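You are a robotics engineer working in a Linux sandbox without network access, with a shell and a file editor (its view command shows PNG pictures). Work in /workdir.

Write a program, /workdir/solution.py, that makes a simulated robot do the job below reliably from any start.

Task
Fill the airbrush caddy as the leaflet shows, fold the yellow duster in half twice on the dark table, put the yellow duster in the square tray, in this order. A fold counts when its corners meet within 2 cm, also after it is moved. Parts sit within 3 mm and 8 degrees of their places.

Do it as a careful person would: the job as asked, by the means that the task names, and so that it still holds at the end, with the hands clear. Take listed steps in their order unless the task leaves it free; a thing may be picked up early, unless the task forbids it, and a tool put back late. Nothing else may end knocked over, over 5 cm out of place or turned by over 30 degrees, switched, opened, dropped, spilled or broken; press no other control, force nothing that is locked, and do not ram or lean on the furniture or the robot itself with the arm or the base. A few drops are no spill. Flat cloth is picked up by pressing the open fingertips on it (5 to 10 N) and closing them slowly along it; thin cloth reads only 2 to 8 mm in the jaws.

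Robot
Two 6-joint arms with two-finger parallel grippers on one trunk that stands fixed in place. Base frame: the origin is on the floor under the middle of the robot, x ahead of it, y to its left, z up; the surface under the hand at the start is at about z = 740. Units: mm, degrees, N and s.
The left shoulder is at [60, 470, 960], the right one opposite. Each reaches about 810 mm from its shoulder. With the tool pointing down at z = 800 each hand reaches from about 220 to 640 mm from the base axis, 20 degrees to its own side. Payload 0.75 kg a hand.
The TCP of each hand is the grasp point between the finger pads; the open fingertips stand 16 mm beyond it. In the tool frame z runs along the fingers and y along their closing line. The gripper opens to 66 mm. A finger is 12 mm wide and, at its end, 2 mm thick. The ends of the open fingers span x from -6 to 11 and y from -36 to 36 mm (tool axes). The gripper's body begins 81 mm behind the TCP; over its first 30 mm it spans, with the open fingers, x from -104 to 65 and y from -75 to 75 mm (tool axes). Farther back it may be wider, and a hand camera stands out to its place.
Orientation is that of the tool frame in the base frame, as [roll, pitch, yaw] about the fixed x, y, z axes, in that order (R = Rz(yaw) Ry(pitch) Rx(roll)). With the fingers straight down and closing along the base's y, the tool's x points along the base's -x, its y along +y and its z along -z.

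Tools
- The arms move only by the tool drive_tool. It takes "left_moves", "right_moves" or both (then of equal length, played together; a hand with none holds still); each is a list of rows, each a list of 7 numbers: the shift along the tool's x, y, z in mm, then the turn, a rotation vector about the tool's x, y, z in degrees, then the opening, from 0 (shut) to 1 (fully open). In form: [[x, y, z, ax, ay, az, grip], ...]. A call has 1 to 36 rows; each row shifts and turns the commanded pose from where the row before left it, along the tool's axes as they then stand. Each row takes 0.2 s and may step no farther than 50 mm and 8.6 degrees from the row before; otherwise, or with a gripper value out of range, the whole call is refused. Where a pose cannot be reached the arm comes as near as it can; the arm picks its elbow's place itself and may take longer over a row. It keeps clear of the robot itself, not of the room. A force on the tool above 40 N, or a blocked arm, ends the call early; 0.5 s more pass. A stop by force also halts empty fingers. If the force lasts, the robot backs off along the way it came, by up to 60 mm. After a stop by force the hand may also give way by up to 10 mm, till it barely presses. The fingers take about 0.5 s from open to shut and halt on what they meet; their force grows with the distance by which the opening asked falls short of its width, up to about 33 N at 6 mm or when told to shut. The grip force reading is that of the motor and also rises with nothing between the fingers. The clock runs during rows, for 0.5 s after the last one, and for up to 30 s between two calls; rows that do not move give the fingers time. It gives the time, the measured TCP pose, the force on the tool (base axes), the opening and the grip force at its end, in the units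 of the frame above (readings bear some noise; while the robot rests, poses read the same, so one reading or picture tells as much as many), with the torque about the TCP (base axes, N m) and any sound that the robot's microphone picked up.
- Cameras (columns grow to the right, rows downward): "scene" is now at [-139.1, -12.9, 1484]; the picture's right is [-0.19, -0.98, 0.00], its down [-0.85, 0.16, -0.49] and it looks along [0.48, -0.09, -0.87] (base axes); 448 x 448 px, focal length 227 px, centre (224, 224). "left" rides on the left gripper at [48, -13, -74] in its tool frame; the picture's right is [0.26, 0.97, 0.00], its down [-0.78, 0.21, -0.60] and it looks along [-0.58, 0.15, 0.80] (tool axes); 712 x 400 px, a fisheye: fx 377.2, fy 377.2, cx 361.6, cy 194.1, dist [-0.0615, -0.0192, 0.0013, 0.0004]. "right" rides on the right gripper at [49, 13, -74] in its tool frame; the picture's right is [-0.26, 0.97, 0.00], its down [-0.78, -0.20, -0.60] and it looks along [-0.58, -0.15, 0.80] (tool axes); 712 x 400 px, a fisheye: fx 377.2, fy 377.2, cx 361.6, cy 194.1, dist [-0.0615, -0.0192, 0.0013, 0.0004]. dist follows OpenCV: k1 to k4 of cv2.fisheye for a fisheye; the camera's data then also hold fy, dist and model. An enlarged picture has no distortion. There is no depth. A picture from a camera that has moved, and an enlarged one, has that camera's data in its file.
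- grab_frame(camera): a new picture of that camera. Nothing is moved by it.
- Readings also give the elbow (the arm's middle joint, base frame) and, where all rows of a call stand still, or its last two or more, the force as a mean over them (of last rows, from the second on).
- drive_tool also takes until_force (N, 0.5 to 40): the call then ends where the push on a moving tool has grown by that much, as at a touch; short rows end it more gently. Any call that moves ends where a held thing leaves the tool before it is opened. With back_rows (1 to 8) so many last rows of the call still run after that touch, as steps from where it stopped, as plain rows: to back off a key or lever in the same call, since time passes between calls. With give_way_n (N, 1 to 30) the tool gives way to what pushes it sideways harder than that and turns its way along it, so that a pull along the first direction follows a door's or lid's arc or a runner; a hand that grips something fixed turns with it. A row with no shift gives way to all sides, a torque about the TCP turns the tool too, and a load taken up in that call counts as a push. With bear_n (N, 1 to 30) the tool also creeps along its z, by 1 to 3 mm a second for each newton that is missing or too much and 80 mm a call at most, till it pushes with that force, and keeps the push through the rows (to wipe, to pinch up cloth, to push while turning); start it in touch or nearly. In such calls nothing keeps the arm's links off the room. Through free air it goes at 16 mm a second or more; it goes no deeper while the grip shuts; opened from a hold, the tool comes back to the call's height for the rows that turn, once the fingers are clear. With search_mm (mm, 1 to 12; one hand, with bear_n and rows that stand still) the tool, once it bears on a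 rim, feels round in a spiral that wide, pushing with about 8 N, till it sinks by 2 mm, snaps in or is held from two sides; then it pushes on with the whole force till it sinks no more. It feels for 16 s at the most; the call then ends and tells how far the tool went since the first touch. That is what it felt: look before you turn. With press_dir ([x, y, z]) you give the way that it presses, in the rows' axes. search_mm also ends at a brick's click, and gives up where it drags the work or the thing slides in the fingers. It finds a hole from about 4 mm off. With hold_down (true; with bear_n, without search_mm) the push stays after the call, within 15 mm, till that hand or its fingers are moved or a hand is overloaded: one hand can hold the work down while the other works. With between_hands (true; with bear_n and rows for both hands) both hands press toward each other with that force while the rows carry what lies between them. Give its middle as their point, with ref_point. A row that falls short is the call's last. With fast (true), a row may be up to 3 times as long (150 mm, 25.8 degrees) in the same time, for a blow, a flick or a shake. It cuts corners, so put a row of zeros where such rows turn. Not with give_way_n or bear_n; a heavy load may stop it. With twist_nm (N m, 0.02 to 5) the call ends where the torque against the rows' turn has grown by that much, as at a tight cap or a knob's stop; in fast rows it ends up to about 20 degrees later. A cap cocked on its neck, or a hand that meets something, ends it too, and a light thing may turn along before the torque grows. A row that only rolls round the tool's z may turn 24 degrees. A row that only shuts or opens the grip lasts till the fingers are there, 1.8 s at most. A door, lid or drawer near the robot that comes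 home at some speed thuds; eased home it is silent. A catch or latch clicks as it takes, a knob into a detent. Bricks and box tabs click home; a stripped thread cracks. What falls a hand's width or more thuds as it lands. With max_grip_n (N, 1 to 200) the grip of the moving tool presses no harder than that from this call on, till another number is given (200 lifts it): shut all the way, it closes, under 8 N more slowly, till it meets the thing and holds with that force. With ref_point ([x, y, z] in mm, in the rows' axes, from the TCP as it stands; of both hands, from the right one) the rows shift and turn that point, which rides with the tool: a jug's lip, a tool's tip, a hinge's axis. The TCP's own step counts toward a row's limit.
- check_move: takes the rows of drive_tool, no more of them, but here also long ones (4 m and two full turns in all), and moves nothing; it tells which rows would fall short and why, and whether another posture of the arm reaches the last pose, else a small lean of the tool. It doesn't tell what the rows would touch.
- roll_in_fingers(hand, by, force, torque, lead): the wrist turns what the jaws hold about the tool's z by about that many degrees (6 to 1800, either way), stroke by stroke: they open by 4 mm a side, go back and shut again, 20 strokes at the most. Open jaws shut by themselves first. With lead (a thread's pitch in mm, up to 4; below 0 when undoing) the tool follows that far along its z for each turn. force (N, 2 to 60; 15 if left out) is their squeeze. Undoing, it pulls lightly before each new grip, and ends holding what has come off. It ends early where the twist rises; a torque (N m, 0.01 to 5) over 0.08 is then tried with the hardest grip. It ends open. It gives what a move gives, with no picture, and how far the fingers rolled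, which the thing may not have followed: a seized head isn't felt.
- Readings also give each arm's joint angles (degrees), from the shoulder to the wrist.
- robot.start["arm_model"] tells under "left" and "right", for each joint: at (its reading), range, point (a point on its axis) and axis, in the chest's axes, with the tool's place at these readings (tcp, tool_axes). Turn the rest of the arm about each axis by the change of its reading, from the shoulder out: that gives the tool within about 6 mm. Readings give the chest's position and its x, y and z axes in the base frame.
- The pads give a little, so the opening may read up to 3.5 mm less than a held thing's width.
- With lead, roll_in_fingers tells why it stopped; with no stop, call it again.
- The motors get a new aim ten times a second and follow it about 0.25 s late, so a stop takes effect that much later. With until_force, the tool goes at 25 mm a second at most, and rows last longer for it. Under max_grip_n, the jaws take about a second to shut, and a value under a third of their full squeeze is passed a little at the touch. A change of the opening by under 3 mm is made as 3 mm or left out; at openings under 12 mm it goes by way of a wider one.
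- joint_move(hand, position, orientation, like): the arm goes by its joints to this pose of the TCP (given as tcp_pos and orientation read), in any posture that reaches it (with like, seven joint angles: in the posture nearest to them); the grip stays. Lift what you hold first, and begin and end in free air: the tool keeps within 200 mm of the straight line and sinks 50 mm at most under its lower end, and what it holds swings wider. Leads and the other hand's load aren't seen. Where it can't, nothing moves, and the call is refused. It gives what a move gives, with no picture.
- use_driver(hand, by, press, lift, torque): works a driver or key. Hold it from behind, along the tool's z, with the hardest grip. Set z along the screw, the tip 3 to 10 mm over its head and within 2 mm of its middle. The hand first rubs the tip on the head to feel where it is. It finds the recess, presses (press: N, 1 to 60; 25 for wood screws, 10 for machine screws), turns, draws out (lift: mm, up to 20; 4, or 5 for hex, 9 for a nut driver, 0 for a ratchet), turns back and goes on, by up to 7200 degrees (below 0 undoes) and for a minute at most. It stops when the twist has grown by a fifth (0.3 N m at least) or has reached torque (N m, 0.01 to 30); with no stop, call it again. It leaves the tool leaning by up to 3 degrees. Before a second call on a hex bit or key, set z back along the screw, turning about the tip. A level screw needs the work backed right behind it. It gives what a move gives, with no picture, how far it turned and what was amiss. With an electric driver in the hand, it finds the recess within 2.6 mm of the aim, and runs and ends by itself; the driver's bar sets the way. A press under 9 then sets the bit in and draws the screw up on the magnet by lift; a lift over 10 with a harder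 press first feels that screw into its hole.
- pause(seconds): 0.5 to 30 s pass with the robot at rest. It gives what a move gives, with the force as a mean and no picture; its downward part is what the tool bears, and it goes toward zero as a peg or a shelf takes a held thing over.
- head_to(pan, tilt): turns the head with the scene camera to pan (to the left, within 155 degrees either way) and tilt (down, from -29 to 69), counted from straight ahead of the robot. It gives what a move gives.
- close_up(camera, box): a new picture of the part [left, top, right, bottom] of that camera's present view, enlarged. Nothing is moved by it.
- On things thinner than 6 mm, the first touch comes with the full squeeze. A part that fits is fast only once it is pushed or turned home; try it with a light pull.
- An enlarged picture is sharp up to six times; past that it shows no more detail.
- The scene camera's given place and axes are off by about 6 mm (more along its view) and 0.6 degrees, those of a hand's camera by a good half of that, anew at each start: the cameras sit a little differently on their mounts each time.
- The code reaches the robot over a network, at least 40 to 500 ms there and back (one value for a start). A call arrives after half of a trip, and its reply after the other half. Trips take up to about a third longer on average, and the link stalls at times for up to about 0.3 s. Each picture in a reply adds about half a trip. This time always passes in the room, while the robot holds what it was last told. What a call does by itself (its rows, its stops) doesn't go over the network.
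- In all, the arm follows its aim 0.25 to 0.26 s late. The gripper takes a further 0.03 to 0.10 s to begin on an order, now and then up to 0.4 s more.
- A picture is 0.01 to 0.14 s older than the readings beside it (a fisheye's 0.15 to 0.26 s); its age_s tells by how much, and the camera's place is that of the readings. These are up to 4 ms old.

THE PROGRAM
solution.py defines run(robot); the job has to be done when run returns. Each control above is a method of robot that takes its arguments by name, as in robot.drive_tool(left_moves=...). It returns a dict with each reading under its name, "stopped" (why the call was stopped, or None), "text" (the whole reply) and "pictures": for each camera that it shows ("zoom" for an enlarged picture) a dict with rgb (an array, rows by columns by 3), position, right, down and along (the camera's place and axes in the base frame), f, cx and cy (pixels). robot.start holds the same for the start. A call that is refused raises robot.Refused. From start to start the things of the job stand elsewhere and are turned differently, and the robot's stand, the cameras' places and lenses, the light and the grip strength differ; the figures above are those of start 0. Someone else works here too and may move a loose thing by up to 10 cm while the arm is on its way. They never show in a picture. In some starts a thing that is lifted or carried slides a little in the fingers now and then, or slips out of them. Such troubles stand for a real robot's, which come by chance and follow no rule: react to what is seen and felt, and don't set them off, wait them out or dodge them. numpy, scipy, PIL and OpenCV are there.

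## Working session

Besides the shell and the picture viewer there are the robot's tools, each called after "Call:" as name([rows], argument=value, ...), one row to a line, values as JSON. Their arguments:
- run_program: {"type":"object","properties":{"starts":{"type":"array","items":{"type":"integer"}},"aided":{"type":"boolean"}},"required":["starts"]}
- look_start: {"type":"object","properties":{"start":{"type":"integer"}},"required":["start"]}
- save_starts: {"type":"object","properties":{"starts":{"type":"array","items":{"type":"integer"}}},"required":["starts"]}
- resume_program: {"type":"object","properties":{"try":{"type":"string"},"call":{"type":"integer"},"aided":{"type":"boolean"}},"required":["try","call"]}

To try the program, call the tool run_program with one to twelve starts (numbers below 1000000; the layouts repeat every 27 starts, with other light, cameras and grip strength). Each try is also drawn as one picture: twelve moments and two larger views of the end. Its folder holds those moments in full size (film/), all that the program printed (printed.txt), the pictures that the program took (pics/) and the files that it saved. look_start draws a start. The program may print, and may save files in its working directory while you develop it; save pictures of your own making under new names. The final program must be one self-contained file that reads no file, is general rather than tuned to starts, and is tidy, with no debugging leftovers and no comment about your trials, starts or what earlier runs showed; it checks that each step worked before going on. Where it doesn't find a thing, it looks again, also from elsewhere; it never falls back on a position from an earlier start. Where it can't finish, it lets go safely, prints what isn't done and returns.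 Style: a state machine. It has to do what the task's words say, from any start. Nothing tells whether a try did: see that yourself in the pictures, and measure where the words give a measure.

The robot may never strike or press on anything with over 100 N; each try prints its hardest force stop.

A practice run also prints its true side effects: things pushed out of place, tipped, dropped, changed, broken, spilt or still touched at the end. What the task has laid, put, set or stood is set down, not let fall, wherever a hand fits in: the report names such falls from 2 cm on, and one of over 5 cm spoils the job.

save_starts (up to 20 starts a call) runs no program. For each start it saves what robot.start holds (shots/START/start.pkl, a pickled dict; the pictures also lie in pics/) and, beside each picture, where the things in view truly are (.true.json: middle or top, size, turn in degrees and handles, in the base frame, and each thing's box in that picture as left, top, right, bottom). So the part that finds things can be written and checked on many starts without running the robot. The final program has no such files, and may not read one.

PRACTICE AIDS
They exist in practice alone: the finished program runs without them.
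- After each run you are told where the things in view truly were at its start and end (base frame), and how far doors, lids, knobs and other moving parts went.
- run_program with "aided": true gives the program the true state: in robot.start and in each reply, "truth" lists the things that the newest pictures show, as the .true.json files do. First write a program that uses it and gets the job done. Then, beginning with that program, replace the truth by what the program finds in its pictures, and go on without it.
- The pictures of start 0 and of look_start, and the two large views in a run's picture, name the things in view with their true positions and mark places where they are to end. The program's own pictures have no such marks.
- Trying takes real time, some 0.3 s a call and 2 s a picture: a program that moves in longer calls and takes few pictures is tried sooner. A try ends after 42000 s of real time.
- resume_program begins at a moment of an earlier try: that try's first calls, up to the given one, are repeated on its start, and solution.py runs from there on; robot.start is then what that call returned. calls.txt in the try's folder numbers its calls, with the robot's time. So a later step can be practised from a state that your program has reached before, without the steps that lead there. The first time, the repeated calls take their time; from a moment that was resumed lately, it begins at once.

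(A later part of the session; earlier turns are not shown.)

```bash
cd /workdir; cat dev/ov.py dev/an10.py dev/nt.sh; cat dev/hooks.py; ls dev dev/drv
```

```text
import sys,glob,cv2,numpy as np
# usage: ov.py size run:pattern ...
size=int(sys.argv[1]); ims=[]
for a in sys.argv[2:]:
    r,pats=a.split(':')
    for p in pats.split(','):
        for f in sorted(glob.glob(f'/workdir/runs/{r}/ov/{p}*.jpg')): ims.append(cv2.resize(cv2.imread(f),(size,size),interpolation=cv2.INTER_AREA))
cols=min(len(ims),2000//size); ims+=[ims[0]*0]*(-len(ims)%cols)
cv2.imwrite('/workdir/dev/a.png',np.vstack([np.hstack(ims[i:i+cols]) for i in range(0,len(ims),cols)]))
from an9 import *
for d in runs(sys.argv[1]):
    R=recs(d)
    if not R: print(d,'none'); continue
    P=R[0]['P']; L=open(d+'/notes.txt').read().split('\n')
    print('==',d.split('start')[1],*[f'{k}={P[k]}' for k in sys.argv[3].split(',') if k],[l.split('] ',1)[1][8:60] for l in L if 'TROUBLE' in l or 'CRASH' in l])
    for r in R:
        c=r['c']
        if c is None or not re.match(sys.argv[2],r['tag']): continue
        if r['tag'][0] in '1h': print('  ',r['tag'].ljust(11),'bot y',v(c[[1,0],1]),'near',v(c[2]-c[1]),'far',v(c[3]-c[0]),'tipz',v(r['tips'][:,2]-740),np.round(r['jaws'],1).tolist() if max(r['jaws'])<20 else '')
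        else: print('  ',r['tag'].ljust(11),v(c[0]),*[v(c[k]-c[0]) for k in(3,2,1)],'ALL',round(np.linalg.norm(c[:,None]-c,axis=-1).max()),np.round(r['jaws'],1).tolist() if min(r['jaws'])<20 else '')
#!/bin/bash
# nt.sh RUN_start from to
awk -v a=$2 -v b=$3 '{n=substr($1,2)+0; if ($1 ~ /^\[[0-9]+$/) cur=n; if (cur>=a && cur<=b) print}' /workdir/runs/$1/notes.txt | cut -c1-${4:-260}


# ======================================================== dev hooks
import pickle, time, os
np.set_printoptions(linewidth=200, suppress=True, precision=2)
_LOG = []
_state = {'n': 0, 'calls': 0, 'pics': 0, 't': 0}
def note(*a):
    with open('notes.txt', 'a') as f:
        print(f"[{_state['calls']} {_state['t']:.0f}s]", *[np.round(x, 2) if isinstance(x, (np.ndarray, float, list)) else x for x in a], file=f)
def _overlay(view, thing, T, others, tag):
    im = (255 * (view.rgb[:, :, ::-1] / 255) ** .75).astype('u1').copy()
    for TT, col in ((thing.T, (255, 255, 0)), (T, (255, 0, 255))):
        p, _ = view.outline(thing.at(TT), others)
        for u, v in view.project(carry(TT, p))[::1 if TT is T else 3] - .5: cv2.circle(im, (int(u * 16), int(v * 16)), 18, col, -1, cv2.LINE_AA, 4)
    _state['n'] += 1; os.makedirs('ov', exist_ok=True); name = f"{_state['calls']:03d}_{_state['n']:03d}"
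    cv2.putText(im, name + ' ' + tag, (5, 22), 0, .7, (0, 255, 0), 2); cv2.imwrite(f'ov/{name}.jpg', im)
_search = search
def search(thing, view, doubt, others=()):
    f = _search(thing, view, doubt, others)
    note('  search', thing.name, twist_between(thing.T, f.T), round(f.found, 2), f.count)
    _overlay(view, thing, f.T, others, f'{thing.name} {f.found:.2f}')
    return f
_call = Link.call
def _logged(self, control, **k):
    r = _call(self, control, **k); _state['calls'] += 1; _state['t'] = r.get('time_s', _state['t'])
    if r.get('stopped'): note('STOPPED', r['stopped'])
    if control == 'drive_tool': [note('TEXT', l[:200]) for l in r['text'].split('\n') if any(w in l for w in ('reach', 'heard', 'sound'))]
    with open('calls.pkl', 'ab') as f: pickle.dump((control, k, dict(r)), f)
    return r
Link.call = _logged
def truth_things(reply):
    t = reply.get('truth') or []
    return {x['name']: x for x in (t['things'] if isinstance(t, dict) else t)}

_find = Finder.find
def _find_logged(self, names):
    t0 = time.process_time(); found = _find(self, names); v = self.view
    _state['n'] += 1; name = f"{_state['calls']:03d}_{_state['n']:03d}"; os.makedirs('ov', exist_ok=True)
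    pickle.dump(dict(rgb=v.rgb, f=v.f, centre=v.centre, T=v.T, balance=v.balance, hand=v.hand and (v.hand.shape.half * 2 - 1, v.hand.T), caddy=self.world.caddy.T,
                     parts={n: p.T for n, p in self.world.parts.items()}, names=names), open(f'ov/{name}.pkl', 'wb'))
    im = (255 * (v.rgb[:, :, ::-1] / 255) ** .75).astype('u1').copy()
    for t in found.values():
        for u, w in v.project(carry(t.T, v.outline(t)[0])) - .5: cv2.circle(im, (int(u * 16), int(w * 16)), 14, (255, 0, 255), -1, cv2.LINE_AA, 4)
        rival = max([m for m, o in self.all if o.name == t.name and (norm(o.middle - t.middle) > 8 or angle(o.T[:3, 2], t.T[:3, 2]) > 30)] + [0])
        if len(names) < 3 or not t.plain or t.merit < .9 or rival > t.merit - .1:
            note('  found', t.name, t.middle, t.T[:3, 2], round(t.merit, 2), np.array(t.why), 'rival', round(rival, 2))
    cv2.putText(im, name + ' find', (5, 22), 0, .7, (0, 255, 0), 2); cv2.imwrite(f'ov/{name}.jpg', im)
    note('FIND', len(found), 'of', len(names), str([n for n in names if n not in found]), round(time.process_time() - t0), 's')
    return found
Finder.find = _find_logged
def _freeze(o):
    for k in ('AIRBRUSH', 'CADDY', 'BOARD', 'TRAY'):
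        if o is globals()[k]: return ('@', k)
    for k in KIT:
        if o is KIT[k][0]: return ('@kit', k)
    if isinstance(o, (Link, Planner)): return ('@' + type(o).__name__,)
    if globals().get(type(o).__name__) is type(o) and hasattr(o, '__dict__') and not isinstance(o, dict): return ('@obj', type(o).__name__, _freeze(o.__dict__))
    if type(o) is dict: return {k: _freeze(v) for k, v in o.items()}
    if type(o) is list: return [_freeze(v) for v in o]
    return o
def _thaw(o, link):
    if type(o) is tuple and o and isinstance(o[0], str) and o[0][0] == '@':
        if o[0] == '@': return globals()[o[1]]
        if o[0] == '@kit': return KIT[o[1]][0]
        if o[0] == '@Link': return link
        if o[0] == '@Planner': return None
        x = object.__new__(globals()[o[1]]); x.__dict__.update(_thaw(o[2], link)); return x
    if type(o) is dict: return {k: _thaw(v, link) for k, v in o.items()}
    if type(o) is list: return [_thaw(v, link) for v in o]
    return o
def save_job(job, tag):
    os.makedirs('jobs', exist_ok=True); pickle.dump((_freeze(job), dict(_state)), open(f"jobs/{_state['calls']}.pkl", 'wb')); note('STATE', tag)
def load_job(robot, path):
    frozen, state = pickle.load(open(path, 'rb')); link = Link(robot); job = _thaw(frozen, link); _state.update(state)
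    job.world.__dict__.pop('floors', 0); job.world.set_caddy(job.world.caddy.T); job.planner = Planner(job.world, job.arms); return job
dev:
70_cloth_019.py
70_cloth_020.py
70_cloth_021.py
a.png
an1.py
an10.py
an11.py
an2.py
an3.py
an4.py
an5.py
an6.py
an7.py
an8.py
an9.py
b.png
ba.pkl
ba.py
base.py
build.py
cache
colours.pkl
cs.py
data.py
drv
dry6.py
dry7.py
dry8.py
dry_cloth.py
e1.py
e2.py
e3.py
e4.py
fake.py
fing.py
fing2.py
fing3.py
fr1.py
fr2.py
fr3.py
fr4.py
g1.py
g2.py
g3.py
hooks.py
jl.py
jl2.py
jl3.py
k1.py
k2.py
kin.py
lib.py
m0.png
m1.png
m2.png
mont.py
mos.py
nt.sh
old_cloth_c6.py
old_cloth_corner_over.py
old_cloth_drape.py
onduster.py
ov.py
partviews.pkl
prof.py
prof2.py
prof3.py
pt.py
replay.py
rp1.py
rp2.py
sub.py
sum.py
t1.py
t2.py
t3.py
t4.py
t5.py
t6.py
var.sh

dev/drv:
aided1.py
c1.py
c10.py
c11.py
c2.py
c3.py
c4.py
c5.py
c6.py
c7.py
c8.py
c9.py
none.py
p1.py
steps.py
util.py
v.py
```

```bash
cd /workdir; ls runs/016_start120/ov | grep _c_ ; ls runs/016_start147/ov | grep _c_ | tr '\n' ' '; cat dev/drv/c4.py; grep -h TRUTH runs/016_start*/notes.txt | cut -c1-200 | head -70
```

```text
090_026_c_cleared.jpg
115_035_c_flat.jpg
126_037_c_eased.jpg
129_038_c_turned.jpg
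131_039_c_laid.jpg
146_040_c_half.jpg
155_041_c_before.jpg
156_042_c_before.jpg
157_043_c_before.jpg
161_044_c_eased.jpg
162_045_c_eased.jpg
163_046_c_eased.jpg
165_047_c_hanging.jpg
167_048_c_half_down.jpg
169_049_c_laid.jpg
170_050_c_laid.jpg
171_051_c_laid.jpg
183_052_c_quarter.jpg
186_053_c_before.jpg
187_054_c_before.jpg
191_055_c_eased.jpg
192_056_c_eased.jpg
194_057_c_over_tray.jpg
196_058_c_laid.jpg
207_059_c_stowed.jpg
067_020_c_cleared.jpg 092_029_c_flat.jpg 103_031_c_eased.jpg 106_032_c_turned.jpg 108_033_c_laid.jpg 120_034_c_half.jpg 127_035_c_before.jpg 128_036_c_before.jpg 129_037_c_before.jpg 133_038_c_eased.jpg 134_039_c_eased.jpg 135_040_c_eased.jpg 137_041_c_hanging.jpg 139_042_c_half_down.jpg 141_043_c_laid.jpg 142_044_c_laid.jpg 143_045_c_laid.jpg 157_046_c_quarter.jpg 160_047_c_before.jpg 161_048_c_before.jpg 165_049_c_eased.jpg 166_050_c_eased.jpg 168_051_c_over_tray.jpg 170_052_c_laid.jpg 181_053_c_stowed.jpg 
def both(job, pinch, tag, hands=True):
    if hands: [handsnap(arm, tag) for arm in pinch.arms]
    snap(job, tag)
def fold_one(job):
    world, cloth, (left, right) = job.world, job.world.duster, job.arms
    near_right, far_right, far_left, near_left = cloth.corners
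    span = (near_right + near_left - far_right - far_left) / 2
    pinch = Pinch(world, {left: -1, right: -1}, unit(span))
    middle = cloth.corners.mean(0)
    line = unit(near_right + far_right - near_left - far_left)
    points = middle + np.outer((-1, 1), line) * (130 - P['inset'])
    hang = norm(span) / 2 - P['opening'] / 2
    pinch.approach(points, P['opening']); pinch.close(); pinch.lift(14); both(job, pinch, 'eased', False)
    centre = np.array([middle[0] - 12, min(middle[1] + 60, 0), TABLE_Z])
    ahead = turn(Z * 90) @ pinch.ahead
    ends = centre + (points - middle) @ turn(Z * 90).T + ahead * (hang - 62)
    high = np.array([*points[:, :2].T, np.full(2, TABLE_Z + hang + 18)]).T
    pinch.go(high, ends - ahead * (hang + 35) + Z * (hang + 16), turned=90); both(job, pinch, 'turned', False)
    pinch.go(ends - ahead * (hang - 20) + Z * (hang - 15), ends + Z * 5, pace=.35); both(job, pinch, 'laid', False)
    pinch.let_go(P['stroke'])
def end_grip(job):
    world, cloth, (left, right) = job.world, job.world.duster, job.arms
    near_right, far_right, far_left, near_left = cloth.corners
    out = unit(near_right + near_left - far_right - far_left)
    pinch = Pinch(world, {left: 1, right: -1}, out)
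    edges = np.array([cloth.edge_near(near_left + pinch.across * P['inset2'], out), cloth.edge_near(near_right - pinch.across * P['inset2'], out)])
    pinch.approach(edges + out * (P['gap'] - P['opening2'] / 2), P['opening2'], P['tilt']); both(job, pinch, 'before')
    pinch.close(P['plough']); pinch.lift(14); both(job, pinch, 'eased')
    return pinch, edges - (near_left, near_right), norm(near_right + near_left - far_right - far_left) / 2
def true_end(job, which):
    c = np.array(truth_things(_last[0])['yellow duster']['own_corners'], float) + job.offset
    low = c[np.argsort(c[:, 2])[:2]]; return low.mean(0)
def corner_over(job):
    pinch, off, length = end_grip(job); cloth = job.world.duster; back = -pinch.ahead
    start = pinch.points * (1, 1, 0) + Z * TABLE_Z
    ends = start + back * (length - 140)
    pinch.go(start + Z * 125, ends - back * 60 + Z * 65); both(job, pinch, 'over', False)
    seen = true_end(job, 0); note('seen', seen, ends[0] - off[0]); ends = ends + (seen - (ends[0] - off[0])) * (1, 1, 0) - back * P['short']
    pinch.go(ends + Z * 8, pace=.2); both(job, pinch, 'laid')
    pinch.let_go(-20)
def lay_fold(job):
    pinch, off, length = end_grip(job); cloth = job.world.duster; back = -pinch.ahead
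    start = pinch.points * (1, 1, 0) + Z * TABLE_Z; hang = length - P['opening2'] + P['gap']; half = length / 2
    pinch.go(start + Z * (hang + 15)); both(job, pinch, 'hanging', False)
    pinch.go(start + back * 50 + Z * (hang - 15), start + back * (half + 35) + Z * (hang - half), pace=.35); both(job, pinch, 'half down', False)
    seen = true_end(job, 0); ends = start + (seen - (start[0] - off[0])) * (1, 1, 0) + back * (P['opening2'] - P['gap'] - 2); note('seen', seen, start[0] - off[0])
    pinch.go(ends + Z * 8, pace=.3); both(job, pinch, 'laid')
    pinch.let_go(0)
def drape_two(job):
    world, cloth, (left, right) = job.world, job.world.duster, job.arms
    near_right, far_right, far_left, near_left = cloth.corners
    span = (near_right + near_left - far_right - far_left) / 2
    pinch = Pinch(world, {left: 1, right: -1}, unit(span)); middle = cloth.corners.mean(0)
    points = np.array([cloth.edge_near(middle, -pinch.across) + pinch.across * P['inset2'], cloth.edge_near(middle, pinch.across) - pinch.across * P['inset_c']])
    pinch.approach(points, P['opening2']); hang = norm(span) / 2 - P['opening2'] / 2
    if P['seed']:
        parts = []
        for k, arm in enumerate(job.arms):
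            p = Pinch(world, {arm: pinch.sides[arm]}, pinch.ahead); p.opening, p.pressed, p.attitudes = pinch.opening, pinch.pressed[k:k + 1], pinch.attitudes[k:k + 1]; parts.append(p)
        left.move(shifted(left.T, Z * 25), pace=.3)
        parts[1].close(); parts[1].lift(P['seed']); both(job, pinch, 'seeded')
        parts[0].close(); parts[0].lift(14)
    else:
        pinch.close(); pinch.lift(14)
    both(job, pinch, 'eased')
    points = points * (1, 1, 0) + Z * TABLE_Z; ends = points + pinch.ahead * (hang - 15)
    pinch.go(points + Z * hang * .7, ends - pinch.ahead * (hang + 35) + Z * (hang + 16)); both(job, pinch, 'risen', False)
    pinch.go(ends - pinch.ahead * (hang - 20) + Z * (hang - 15), ends + Z * 6, pace=.35); both(job, pinch, 'laid', False)
    pinch.let_go(P['stroke'])
def stow(job, far):
    world, cloth, arm, tray = job.world, job.world.duster, job.arms[1], job.world.tray
    apex = cloth.corners[far]; out = unit(apex - cloth.corners[far + 2])
    pinch = Pinch(world, {arm: -1}, out)
    pinch.approach((apex + out * (3 - P['opening3'] / 2))[None], P['opening3'], P['tilt3']); both(job, pinch, 'before')
    pinch.close(P['plough3']); pinch.lift(14); both(job, pinch, 'eased')
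    diagonal = max((tray.T[:3, :3] @ unit((x, y, 0)) for x in (1, -1) for y in (1, -1)), key=lambda d: d @ out)
    end = carry(tray.T, Z * Tray.FLOOR) + diagonal * (92 - P['opening3'] + 8); turned = wrap(bearing(diagonal) - bearing(out))
    pinch.go(pinch.points + Z * (P['carry'] - 14), (end - diagonal * 110 + Z * P['carry'])[None], turned=turned); _state['tray'] = 1; both(job, pinch, 'over tray', False)
    pinch.go((end - diagonal * min(P['carry'], 100) + Z * min(P['carry'], 100))[None], (end + Z * 8)[None], pace=.3); both(job, pinch, 'laid', False)
    pinch.let_go(0)
BASE = dict(opening=40, inset=50, force=2, inset2=22, gap=4, opening2=34, tilt=6, plough=1, short=20, seed=0, inset_c=12, opening3=36, tilt3=10, plough3=1, carry=50)
VARIANTS = [dict(two='corner_over'), dict(two='corner_over', plough=0, gap=-2, tilt=0, opening=46, carry=150, plough3=0), dict(two='corner_over', opening2=26, tilt=10, force=1.3, opening3=46),
            dict(two='lay_fold', opening=46), dict(two='lay_fold', plough=0, gap=2, opening2=40, force=1.3, opening3=46, plough3=0), dict(two='lay_fold', opening2=44, tilt=8, inset2=30, opening=54, carry=150),
            dict(two='drape_two', opening2=56, force=1.3, opening=54), dict(two='drape_two', opening2=50, seed=30, inset2=28, inset=40, carry=150), dict(two='drape_two', opening2=60, seed=50, inset2=35, opening=46, inset=40, opening3=46)]
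def sequence(job):
    world = job.world; _job[0] = job; wall('cloth')
    world.tray = find_tray(cloth_look(job, 'flat')); save_job(job, 'flat')
    job.offset = (world.duster.corners.mean(0) - np.mean(truth_things(_last[0])['yellow duster']['own_corners'], 0)) * (1, 1, 0)
    fold_one(job); cloth_look(job, 'half'); save_job(job, 'half'); wall('half')
    globals()[P['two']](job); cloth_look(job, 'quarter'); save_job(job, 'quarter'); wall('quarter')
    stow(job, int(P['two'] == 'lay_fold')); cloth_look(job, 'stowed'); wall('end')
def run(robot):
    k = int(os.getcwd().split('start')[-1]) // 27
    P.update(BASE); P.update(VARIANTS[k - 1]); note('P', str(VARIANTS[k - 1]))
    quiet(lambda: sequence(clear_duster(robot)))
[89 186s] TRUTH cleared [[555, -160, 741], [559, 101, 741], [296, 108, 741], [292, -153, 741]] 1.0 742.0 pairs 263.09 263.09 all 372.7
[114 235s] TRUTH flat [[555, -160, 741], [559, 101, 741], [296, 108, 741], [292, -153, 741]] 1.0 742.0 pairs 263.09 263.09 all 372.7
[126 265s] TRUTH eased [[529, -158, 741], [532, 102, 741], [328, 118, 741], [296, -140, 741]] 0.87 775.0 pairs 233.69 204.63 all 341.43
[129 279s] TRUTH turned [[545, 102, 762], [309, 113, 747], [285, 119, 757], [529, 70, 741]] 0.17 879.0 pairs 41.48 26.68 all 260.6
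[131 284s] TRUTH laid [[542, 64, 741], [302, 74, 741], [267, 54, 741], [520, 30, 741]] 0.45 771.0 pairs 40.5 40.31 all 275.18
[145 304s] TRUTH half [[541, 65, 745], [302, 77, 741], [267, 57, 741], [519, 30, 741]] 0.49 763.0 pairs 41.53 40.31 all 274.15
[157 327s] TRUTH before [[541, 65, 745], [302, 76, 741], [267, 57, 741], [519, 30, 741]] 0.49 763.0 pairs 41.53 39.82 all 274.15
[163 339s] TRUTH eased [[541, 68, 744], [298, 68, 750], [296, 49, 757], [520, 33, 741]] 0.46 769.0 pairs 40.93 20.35 all 246.08
[165 346s] TRUTH hanging [[333, 15, 741], [296, 61, 949], [296, 50, 992], [278, 19, 745]] 0.09 1003.0 pairs 55.29 44.38 all 256.12
[167 353s] TRUTH half down [[338, 12, 741], [452, 49, 783], [462, 52, 848], [290, 15, 741]] 0.34 859.0 pairs 48.09 65.83 all 205.92
[171 359s] TRUTH laid [[330, 4, 741], [402, 8, 749], [340, 3, 754], [277, 15, 741]] 0.28 771.0 pairs 54.13 62.4 all 125.45
[182 386s] TRUTH quarter [[327, 6, 741], [409, 10, 750], [329, 11, 746], [275, 20, 741]] 0.3 768.0 pairs 53.85 80.11 all 134.67
[187 394s] TRUTH before [[327, 6, 741], [409, 10, 750], [329, 12, 746], [275, 20, 741]] 0.3 768.0 pairs 53.85 80.12 all 134.67
[192 401s] TRUTH eased [[324, 10, 741], [409, 6, 750], [325, 12, 747], [273, 25, 741]] 0.29 772.0 pairs 53.16 84.27 all 137.62
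[194 406s] TRUTH over tray [[354, -149, 741], [414, -180, 765], [344, -155, 752], [313, -114, 741]] 0.26 803.0 pairs 53.91 75.46 all 123.02
[196 411s] TRUTH laid [[348, -207, 745], [475, -245, 755], [391, -233, 753], [346, -203, 747]] 0.29 770.0 pairs 4.9 84.88 all 135.9
[206 419s] TRUTH stowed [[348, -207, 745], [476, -244, 755], [390, -233, 752], [346, -202, 747]] 0.29 771.0 pairs 5.74 86.75 all 136.85
[66 128s] TRUTH cleared [[555, -160, 741], [559, 101, 741], [296, 108, 741], [292, -153, 741]] 1.0 742.0 pairs 263.09 263.09 all 372.7
[91 177s] TRUTH flat [[555, -160, 741], [559, 101, 741], [296, 108, 741], [292, -153, 741]] 1.0 742.0 pairs 263.09 263.09 all 372.7
[103 210s] TRUTH eased [[543, -153, 741], [540, 107, 741], [308, 106, 741], [314, -153, 741]] 0.9 771.0 pairs 229.0 232.0 all 349.72
[106 224s] TRUTH turned [[548, 93, 752], [296, 113, 743], [302, 101, 747], [537, 76, 752]] 0.14 881.0 pairs 20.25 14.0 all 252.95
[108 230s] TRUTH laid [[542, 72, 743], [281, 71, 741], [281, 48, 741], [534, 63, 741]] 0.48 768.0 pairs 12.21 23.0 all 262.11
[119 247s] TRUTH half [[541, 73, 743], [281, 71, 741], [281, 49, 741], [534, 64, 741]] 0.51 761.0 pairs 11.58 22.0 all 261.11
[129 268s] TRUTH before [[541, 73, 743], [281, 71, 741], [281, 49, 741], [534, 64, 741]] 0.52 758.0 pairs 11.58 22.0 all 261.11
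[135 275s] TRUTH eased [[527, 67, 742], [293, 67, 772], [270, 42, 745], [521, 56, 741]] 0.48 779.0 pairs 12.57 43.39 all 258.23
[137 281s] TRUTH hanging [[319, 48, 741], [292, 70, 988], [244, 16, 936], [305, -8, 741]] 0.11 997.0 pairs 57.72 89.02 all 259.35
[139 287s] TRUTH half down [[314, 51, 741], [455, 73, 848], [405, 22, 798], [309, -8, 741]] 0.33 854.0 pairs 59.21 87.18 all 198.31
[143 292s] TRUTH laid [[319, 49, 741], [344, 21, 768], [383, -9, 742], [301, -9, 741]] 0.26 780.0 pairs 60.73 55.65 all 86.38
[156 317s] TRUTH quarter [[321, 49, 741], [338, 20, 746], [384, -13, 742], [298, -8, 741]] 0.29 781.0 pairs 61.47 56.75 all 88.4
[161 325s] TRUTH before [[321, 49, 741], [338, 20, 746], [384, -13, 743], [298, -8, 741]] 0.29 781.0 pairs 61.47 56.69 all 88.41
[166 334s] TRUTH eased [[322, 52, 741], [350, 3, 748], [392, -28, 742], [300, -11, 741]] 0.29 780.0 pairs 66.73 52.55 all 106.31
[168 338s] TRUTH over tray [[305, -104, 741], [346, -159, 754], [372, -188, 763], [250, -167, 744]] 0.3 816.0 pairs 83.68 39.97 all 125.24
[170 343s] TRUTH laid [[335, -194, 763], [393, -242, 749], [424, -261, 749], [284, -285, 773]] 0.33 785.0 pairs 104.8 36.36 all 144.06
[180 356s] TRUTH stowed [[335, -193, 764], [395, -237, 750], [426, -260, 746], [286, -288, 753]] 0.33 782.0 pairs 107.46 38.81 all 142.94
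[70 137s] TRUTH cleared [[555, -160, 741], [559, 100, 741], [296, 107, 741], [292, -153, 741]] 1.0 742.0 pairs 263.09 263.09 all 371.98
[95 188s] TRUTH flat [[555, -160, 741], [559, 100, 741], [296, 107, 741], [292, -153, 741]] 1.0 742.0 pairs 263.09 263.09 all 371.98
[105 217s] TRUTH eased [[510, -165, 741], [533, 95, 741], [327, 113, 741], [308, -145, 741]] 0.82 775.0 pairs 202.99 206.78 all 332.83
[108 231s] TRUTH turned [[553, 84, 778], [302, 104, 749], [285, 84, 753], [539, 65, 744]] 0.13 878.0 pairs 41.39 26.55 all 269.16
[110 237s] TRUTH laid [[550, 36, 741], [294, 65, 742], [281, 57, 741], [526, 1, 741]] 0.42 771.0 pairs 42.44 15.3 all 269.82
[124 257s] TRUTH half [[556, 31, 741], [303, 75, 742], [291, 69, 741], [531, -6, 741]] 0.47 762.0 pairs 44.65 13.45 all 267.71
[134 278s] TRUTH before [[556, 31, 741], [303, 75, 742], [291, 69, 741], [531, -6, 741]] 0.47 762.0 pairs 44.65 13.45 all 267.71
[140 291s] TRUTH eased [[566, 30, 741], [325, 66, 767], [323, 49, 765], [540, -8, 741]] 0.45 769.0 pairs 46.04 17.23 all 245.06
[142 301s] TRUTH hanging [[390, 93, 741], [322, 67, 982], [321, 52, 979], [338, 36, 741]] 0.16 982.0 pairs 77.16 15.33 all 251.76
[144 308s] TRUTH half down [[395, 94, 741], [482, 40, 840], [482, 24, 841], [329, 37, 748]] 0.3 841.0 pairs 87.49 16.03 all 179.52
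[148 314s] TRUTH laid [[389, 97, 741], [397, 63, 762], [394, 49, 758], [316, 37, 749]] 0.26 774.0 pairs 94.83 14.87 all 94.83
[159 336s] TRUTH quarter [[376, 94, 741], [388, 63, 760], [386, 54, 758], [309, 27, 749]] 0.27 773.0 pairs 95.09 9.43 all 95.09
[165 348s] TRUTH before [[376, 94, 741], [388, 63, 760], [386, 54, 758], [309, 27, 749]] 0.27 773.0 pairs 95.09 9.43 all 95.09
[170 360s] TRUTH eased [[380, 95, 741], [393, 59, 760], [390, 52, 756], [305, 31, 750]] 0.26 774.0 pairs 99.01 8.6 all 99.01
[172 368s] TRUTH over tray [[363, -142, 747], [361, -219, 788], [362, -223, 791], [310, -194, 770]] 0.16 905.0 pairs 77.73 5.1 all 92.18
[174 374s] TRUTH laid [[324, -202, 765], [399, -255, 752], [394, -265, 758], [320, -273, 762]] 0.25 786.0 pairs 71.18 12.69 all 94.44
[184 392s] TRUTH stowed [[324, -200, 763], [400, -252, 749], [393, -265, 754], [319, -276, 762]] 0.27 785.0 pairs 76.17 15.59 all 95.22
[75 171s] TRUTH cleared [[555, -160, 741], [559, 100, 741], [296, 107, 741], [292, -153, 741]] 1.0 742.0 pairs 263.09 263.09 all 371.98
[100 232s] TRUTH flat [[555, -160, 741], [559, 100, 741], [296, 107, 741], [292, -153, 741]] 1.0 742.0 pairs 263.09 263.09 all 371.98
[112 273s] TRUTH eased [[528, -157, 741], [526, 103, 741], [314, 108, 741], [316, -152, 741]] 0.83 777.0 pairs 212.06 212.06 all 340.62
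[115 289s] TRUTH turned [[545, 95, 772], [300, 127, 750], [282, 109, 744], [538, 94, 752]] 0.13 885.0 pairs 21.21 26.15 all 264.86
[117 295s] TRUTH laid [[554, 39, 742], [297, 85, 743], [287, 88, 742], [544, 60, 741]] 0.45 776.0 pairs 23.28 10.49 all 271.46
[128 315s] TRUTH half [[558, 33, 742], [302, 85, 743], [292, 88, 742], [549, 52, 741]] 0.52 764.0 pairs 21.05 10.49 all 271.63
[140 352s] TRUTH eased [[534, 31, 741], [326, 80, 743], [321, 89, 742], [522, 57, 741]] 0.43 774.0 pairs 28.64 10.34 all 220.76
[142 358s] TRUTH risen [[493, 33, 746], [456, 56, 760], [461, 65, 754], [479, 57, 754]] 0.1 880.0 pairs 28.91 11.92 all 45.96
[144 364s] TRUTH laid [[452, 38, 741], [414, 55, 741], [430, 61, 741], [440, 67, 742]] 0.26 774.0 pairs 31.4 17.09 all 41.63
[157 393s] TRUTH quarter [[452, 37, 741], [415, 54, 741], [430, 60, 741], [440, 66, 742]] 0.27 773.0 pairs 31.4 16.16 all 40.72
[162 406s] TRUTH before [[451, 39, 741], [415, 54, 741], [430, 60, 741], [440, 66, 742]] 0.28 768.0 pairs 29.17 16.16 all 39.0
[167 416s] TRUTH eased [[448, 45, 744], [427, 68, 741], [442, 74, 741], [451, 75, 742]] 0.25 773.0 pairs 30.22 16.16 all 31.29
[169 424s] TRUTH over tray [[520, -162, 747], [422, -113, 741], [427, -98, 741], [508, -136, 741]] 0.27 802.0 pairs 29.26 15.81 all 113.05
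[171 430s] TRUTH laid [[492, -262, 753], [412, -182, 775], [423, -174, 778], [492, -233, 748]] 0.31 783.0 pairs 29.43 13.93 all 115.26
[181 444s] TRUTH stowed [[495, -260, 750], [411, -186, 777], [422, -178, 783], [492, -232, 748]] 0.32 783.0 pairs 28.23 14.87 all 115.16
[74 147s] TRUTH cleared [[555, -160, 741], [559, 100, 741], [296, 107, 741], [292, -153, 741]] 1.0 742.0 pairs 263.09 263.09 all 371.98
[99 199s] TRUTH flat [[555, -160, 741], [559, 100, 741], [296, 107, 741], [292, -153, 741]] 1.0 742.0 pairs 263.09 263.09 all 371.98
[111 235s] TRUTH eased [[540, -159, 741], [541, 102, 741], [310, 104, 741], [311, -156, 741]] 0.92 764.0 pairs 229.02 231.01 all 349.38
[114 249s] TRUTH turned [[550, 94, 750], [290, 108, 746], [289, 91, 750], [544, 90, 751]] 0.12 878.0 pairs 7.28 17.49 all 261.02
```

```bash
cd /workdir/dev; python ov.py 400 016_start147:092,103,106,108,120 016_start228:*flat,*turned,*_laid,*half,*risen,*quarter 016_start120:126,129,131,146; ls ../runs/016_start228/ov | grep _c_
```

```text
075_020_c_cleared.jpg
100_029_c_flat.jpg
111_031_c_eased.jpg
114_032_c_turned.jpg
116_033_c_laid.jpg
128_034_c_half.jpg
140_035_c_seeded.jpg
141_036_c_seeded.jpg
142_037_c_seeded.jpg
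146_038_c_eased.jpg
147_039_c_eased.jpg
148_040_c_eased.jpg
150_041_c_risen.jpg
152_042_c_laid.jpg
164_043_c_quarter.jpg
169_044_c_before.jpg
170_045_c_before.jpg
174_046_c_eased.jpg
175_047_c_eased.jpg
177_048_c_over_tray.jpg
179_049_c_laid.jpg
191_050_c_stowed.jpg
```

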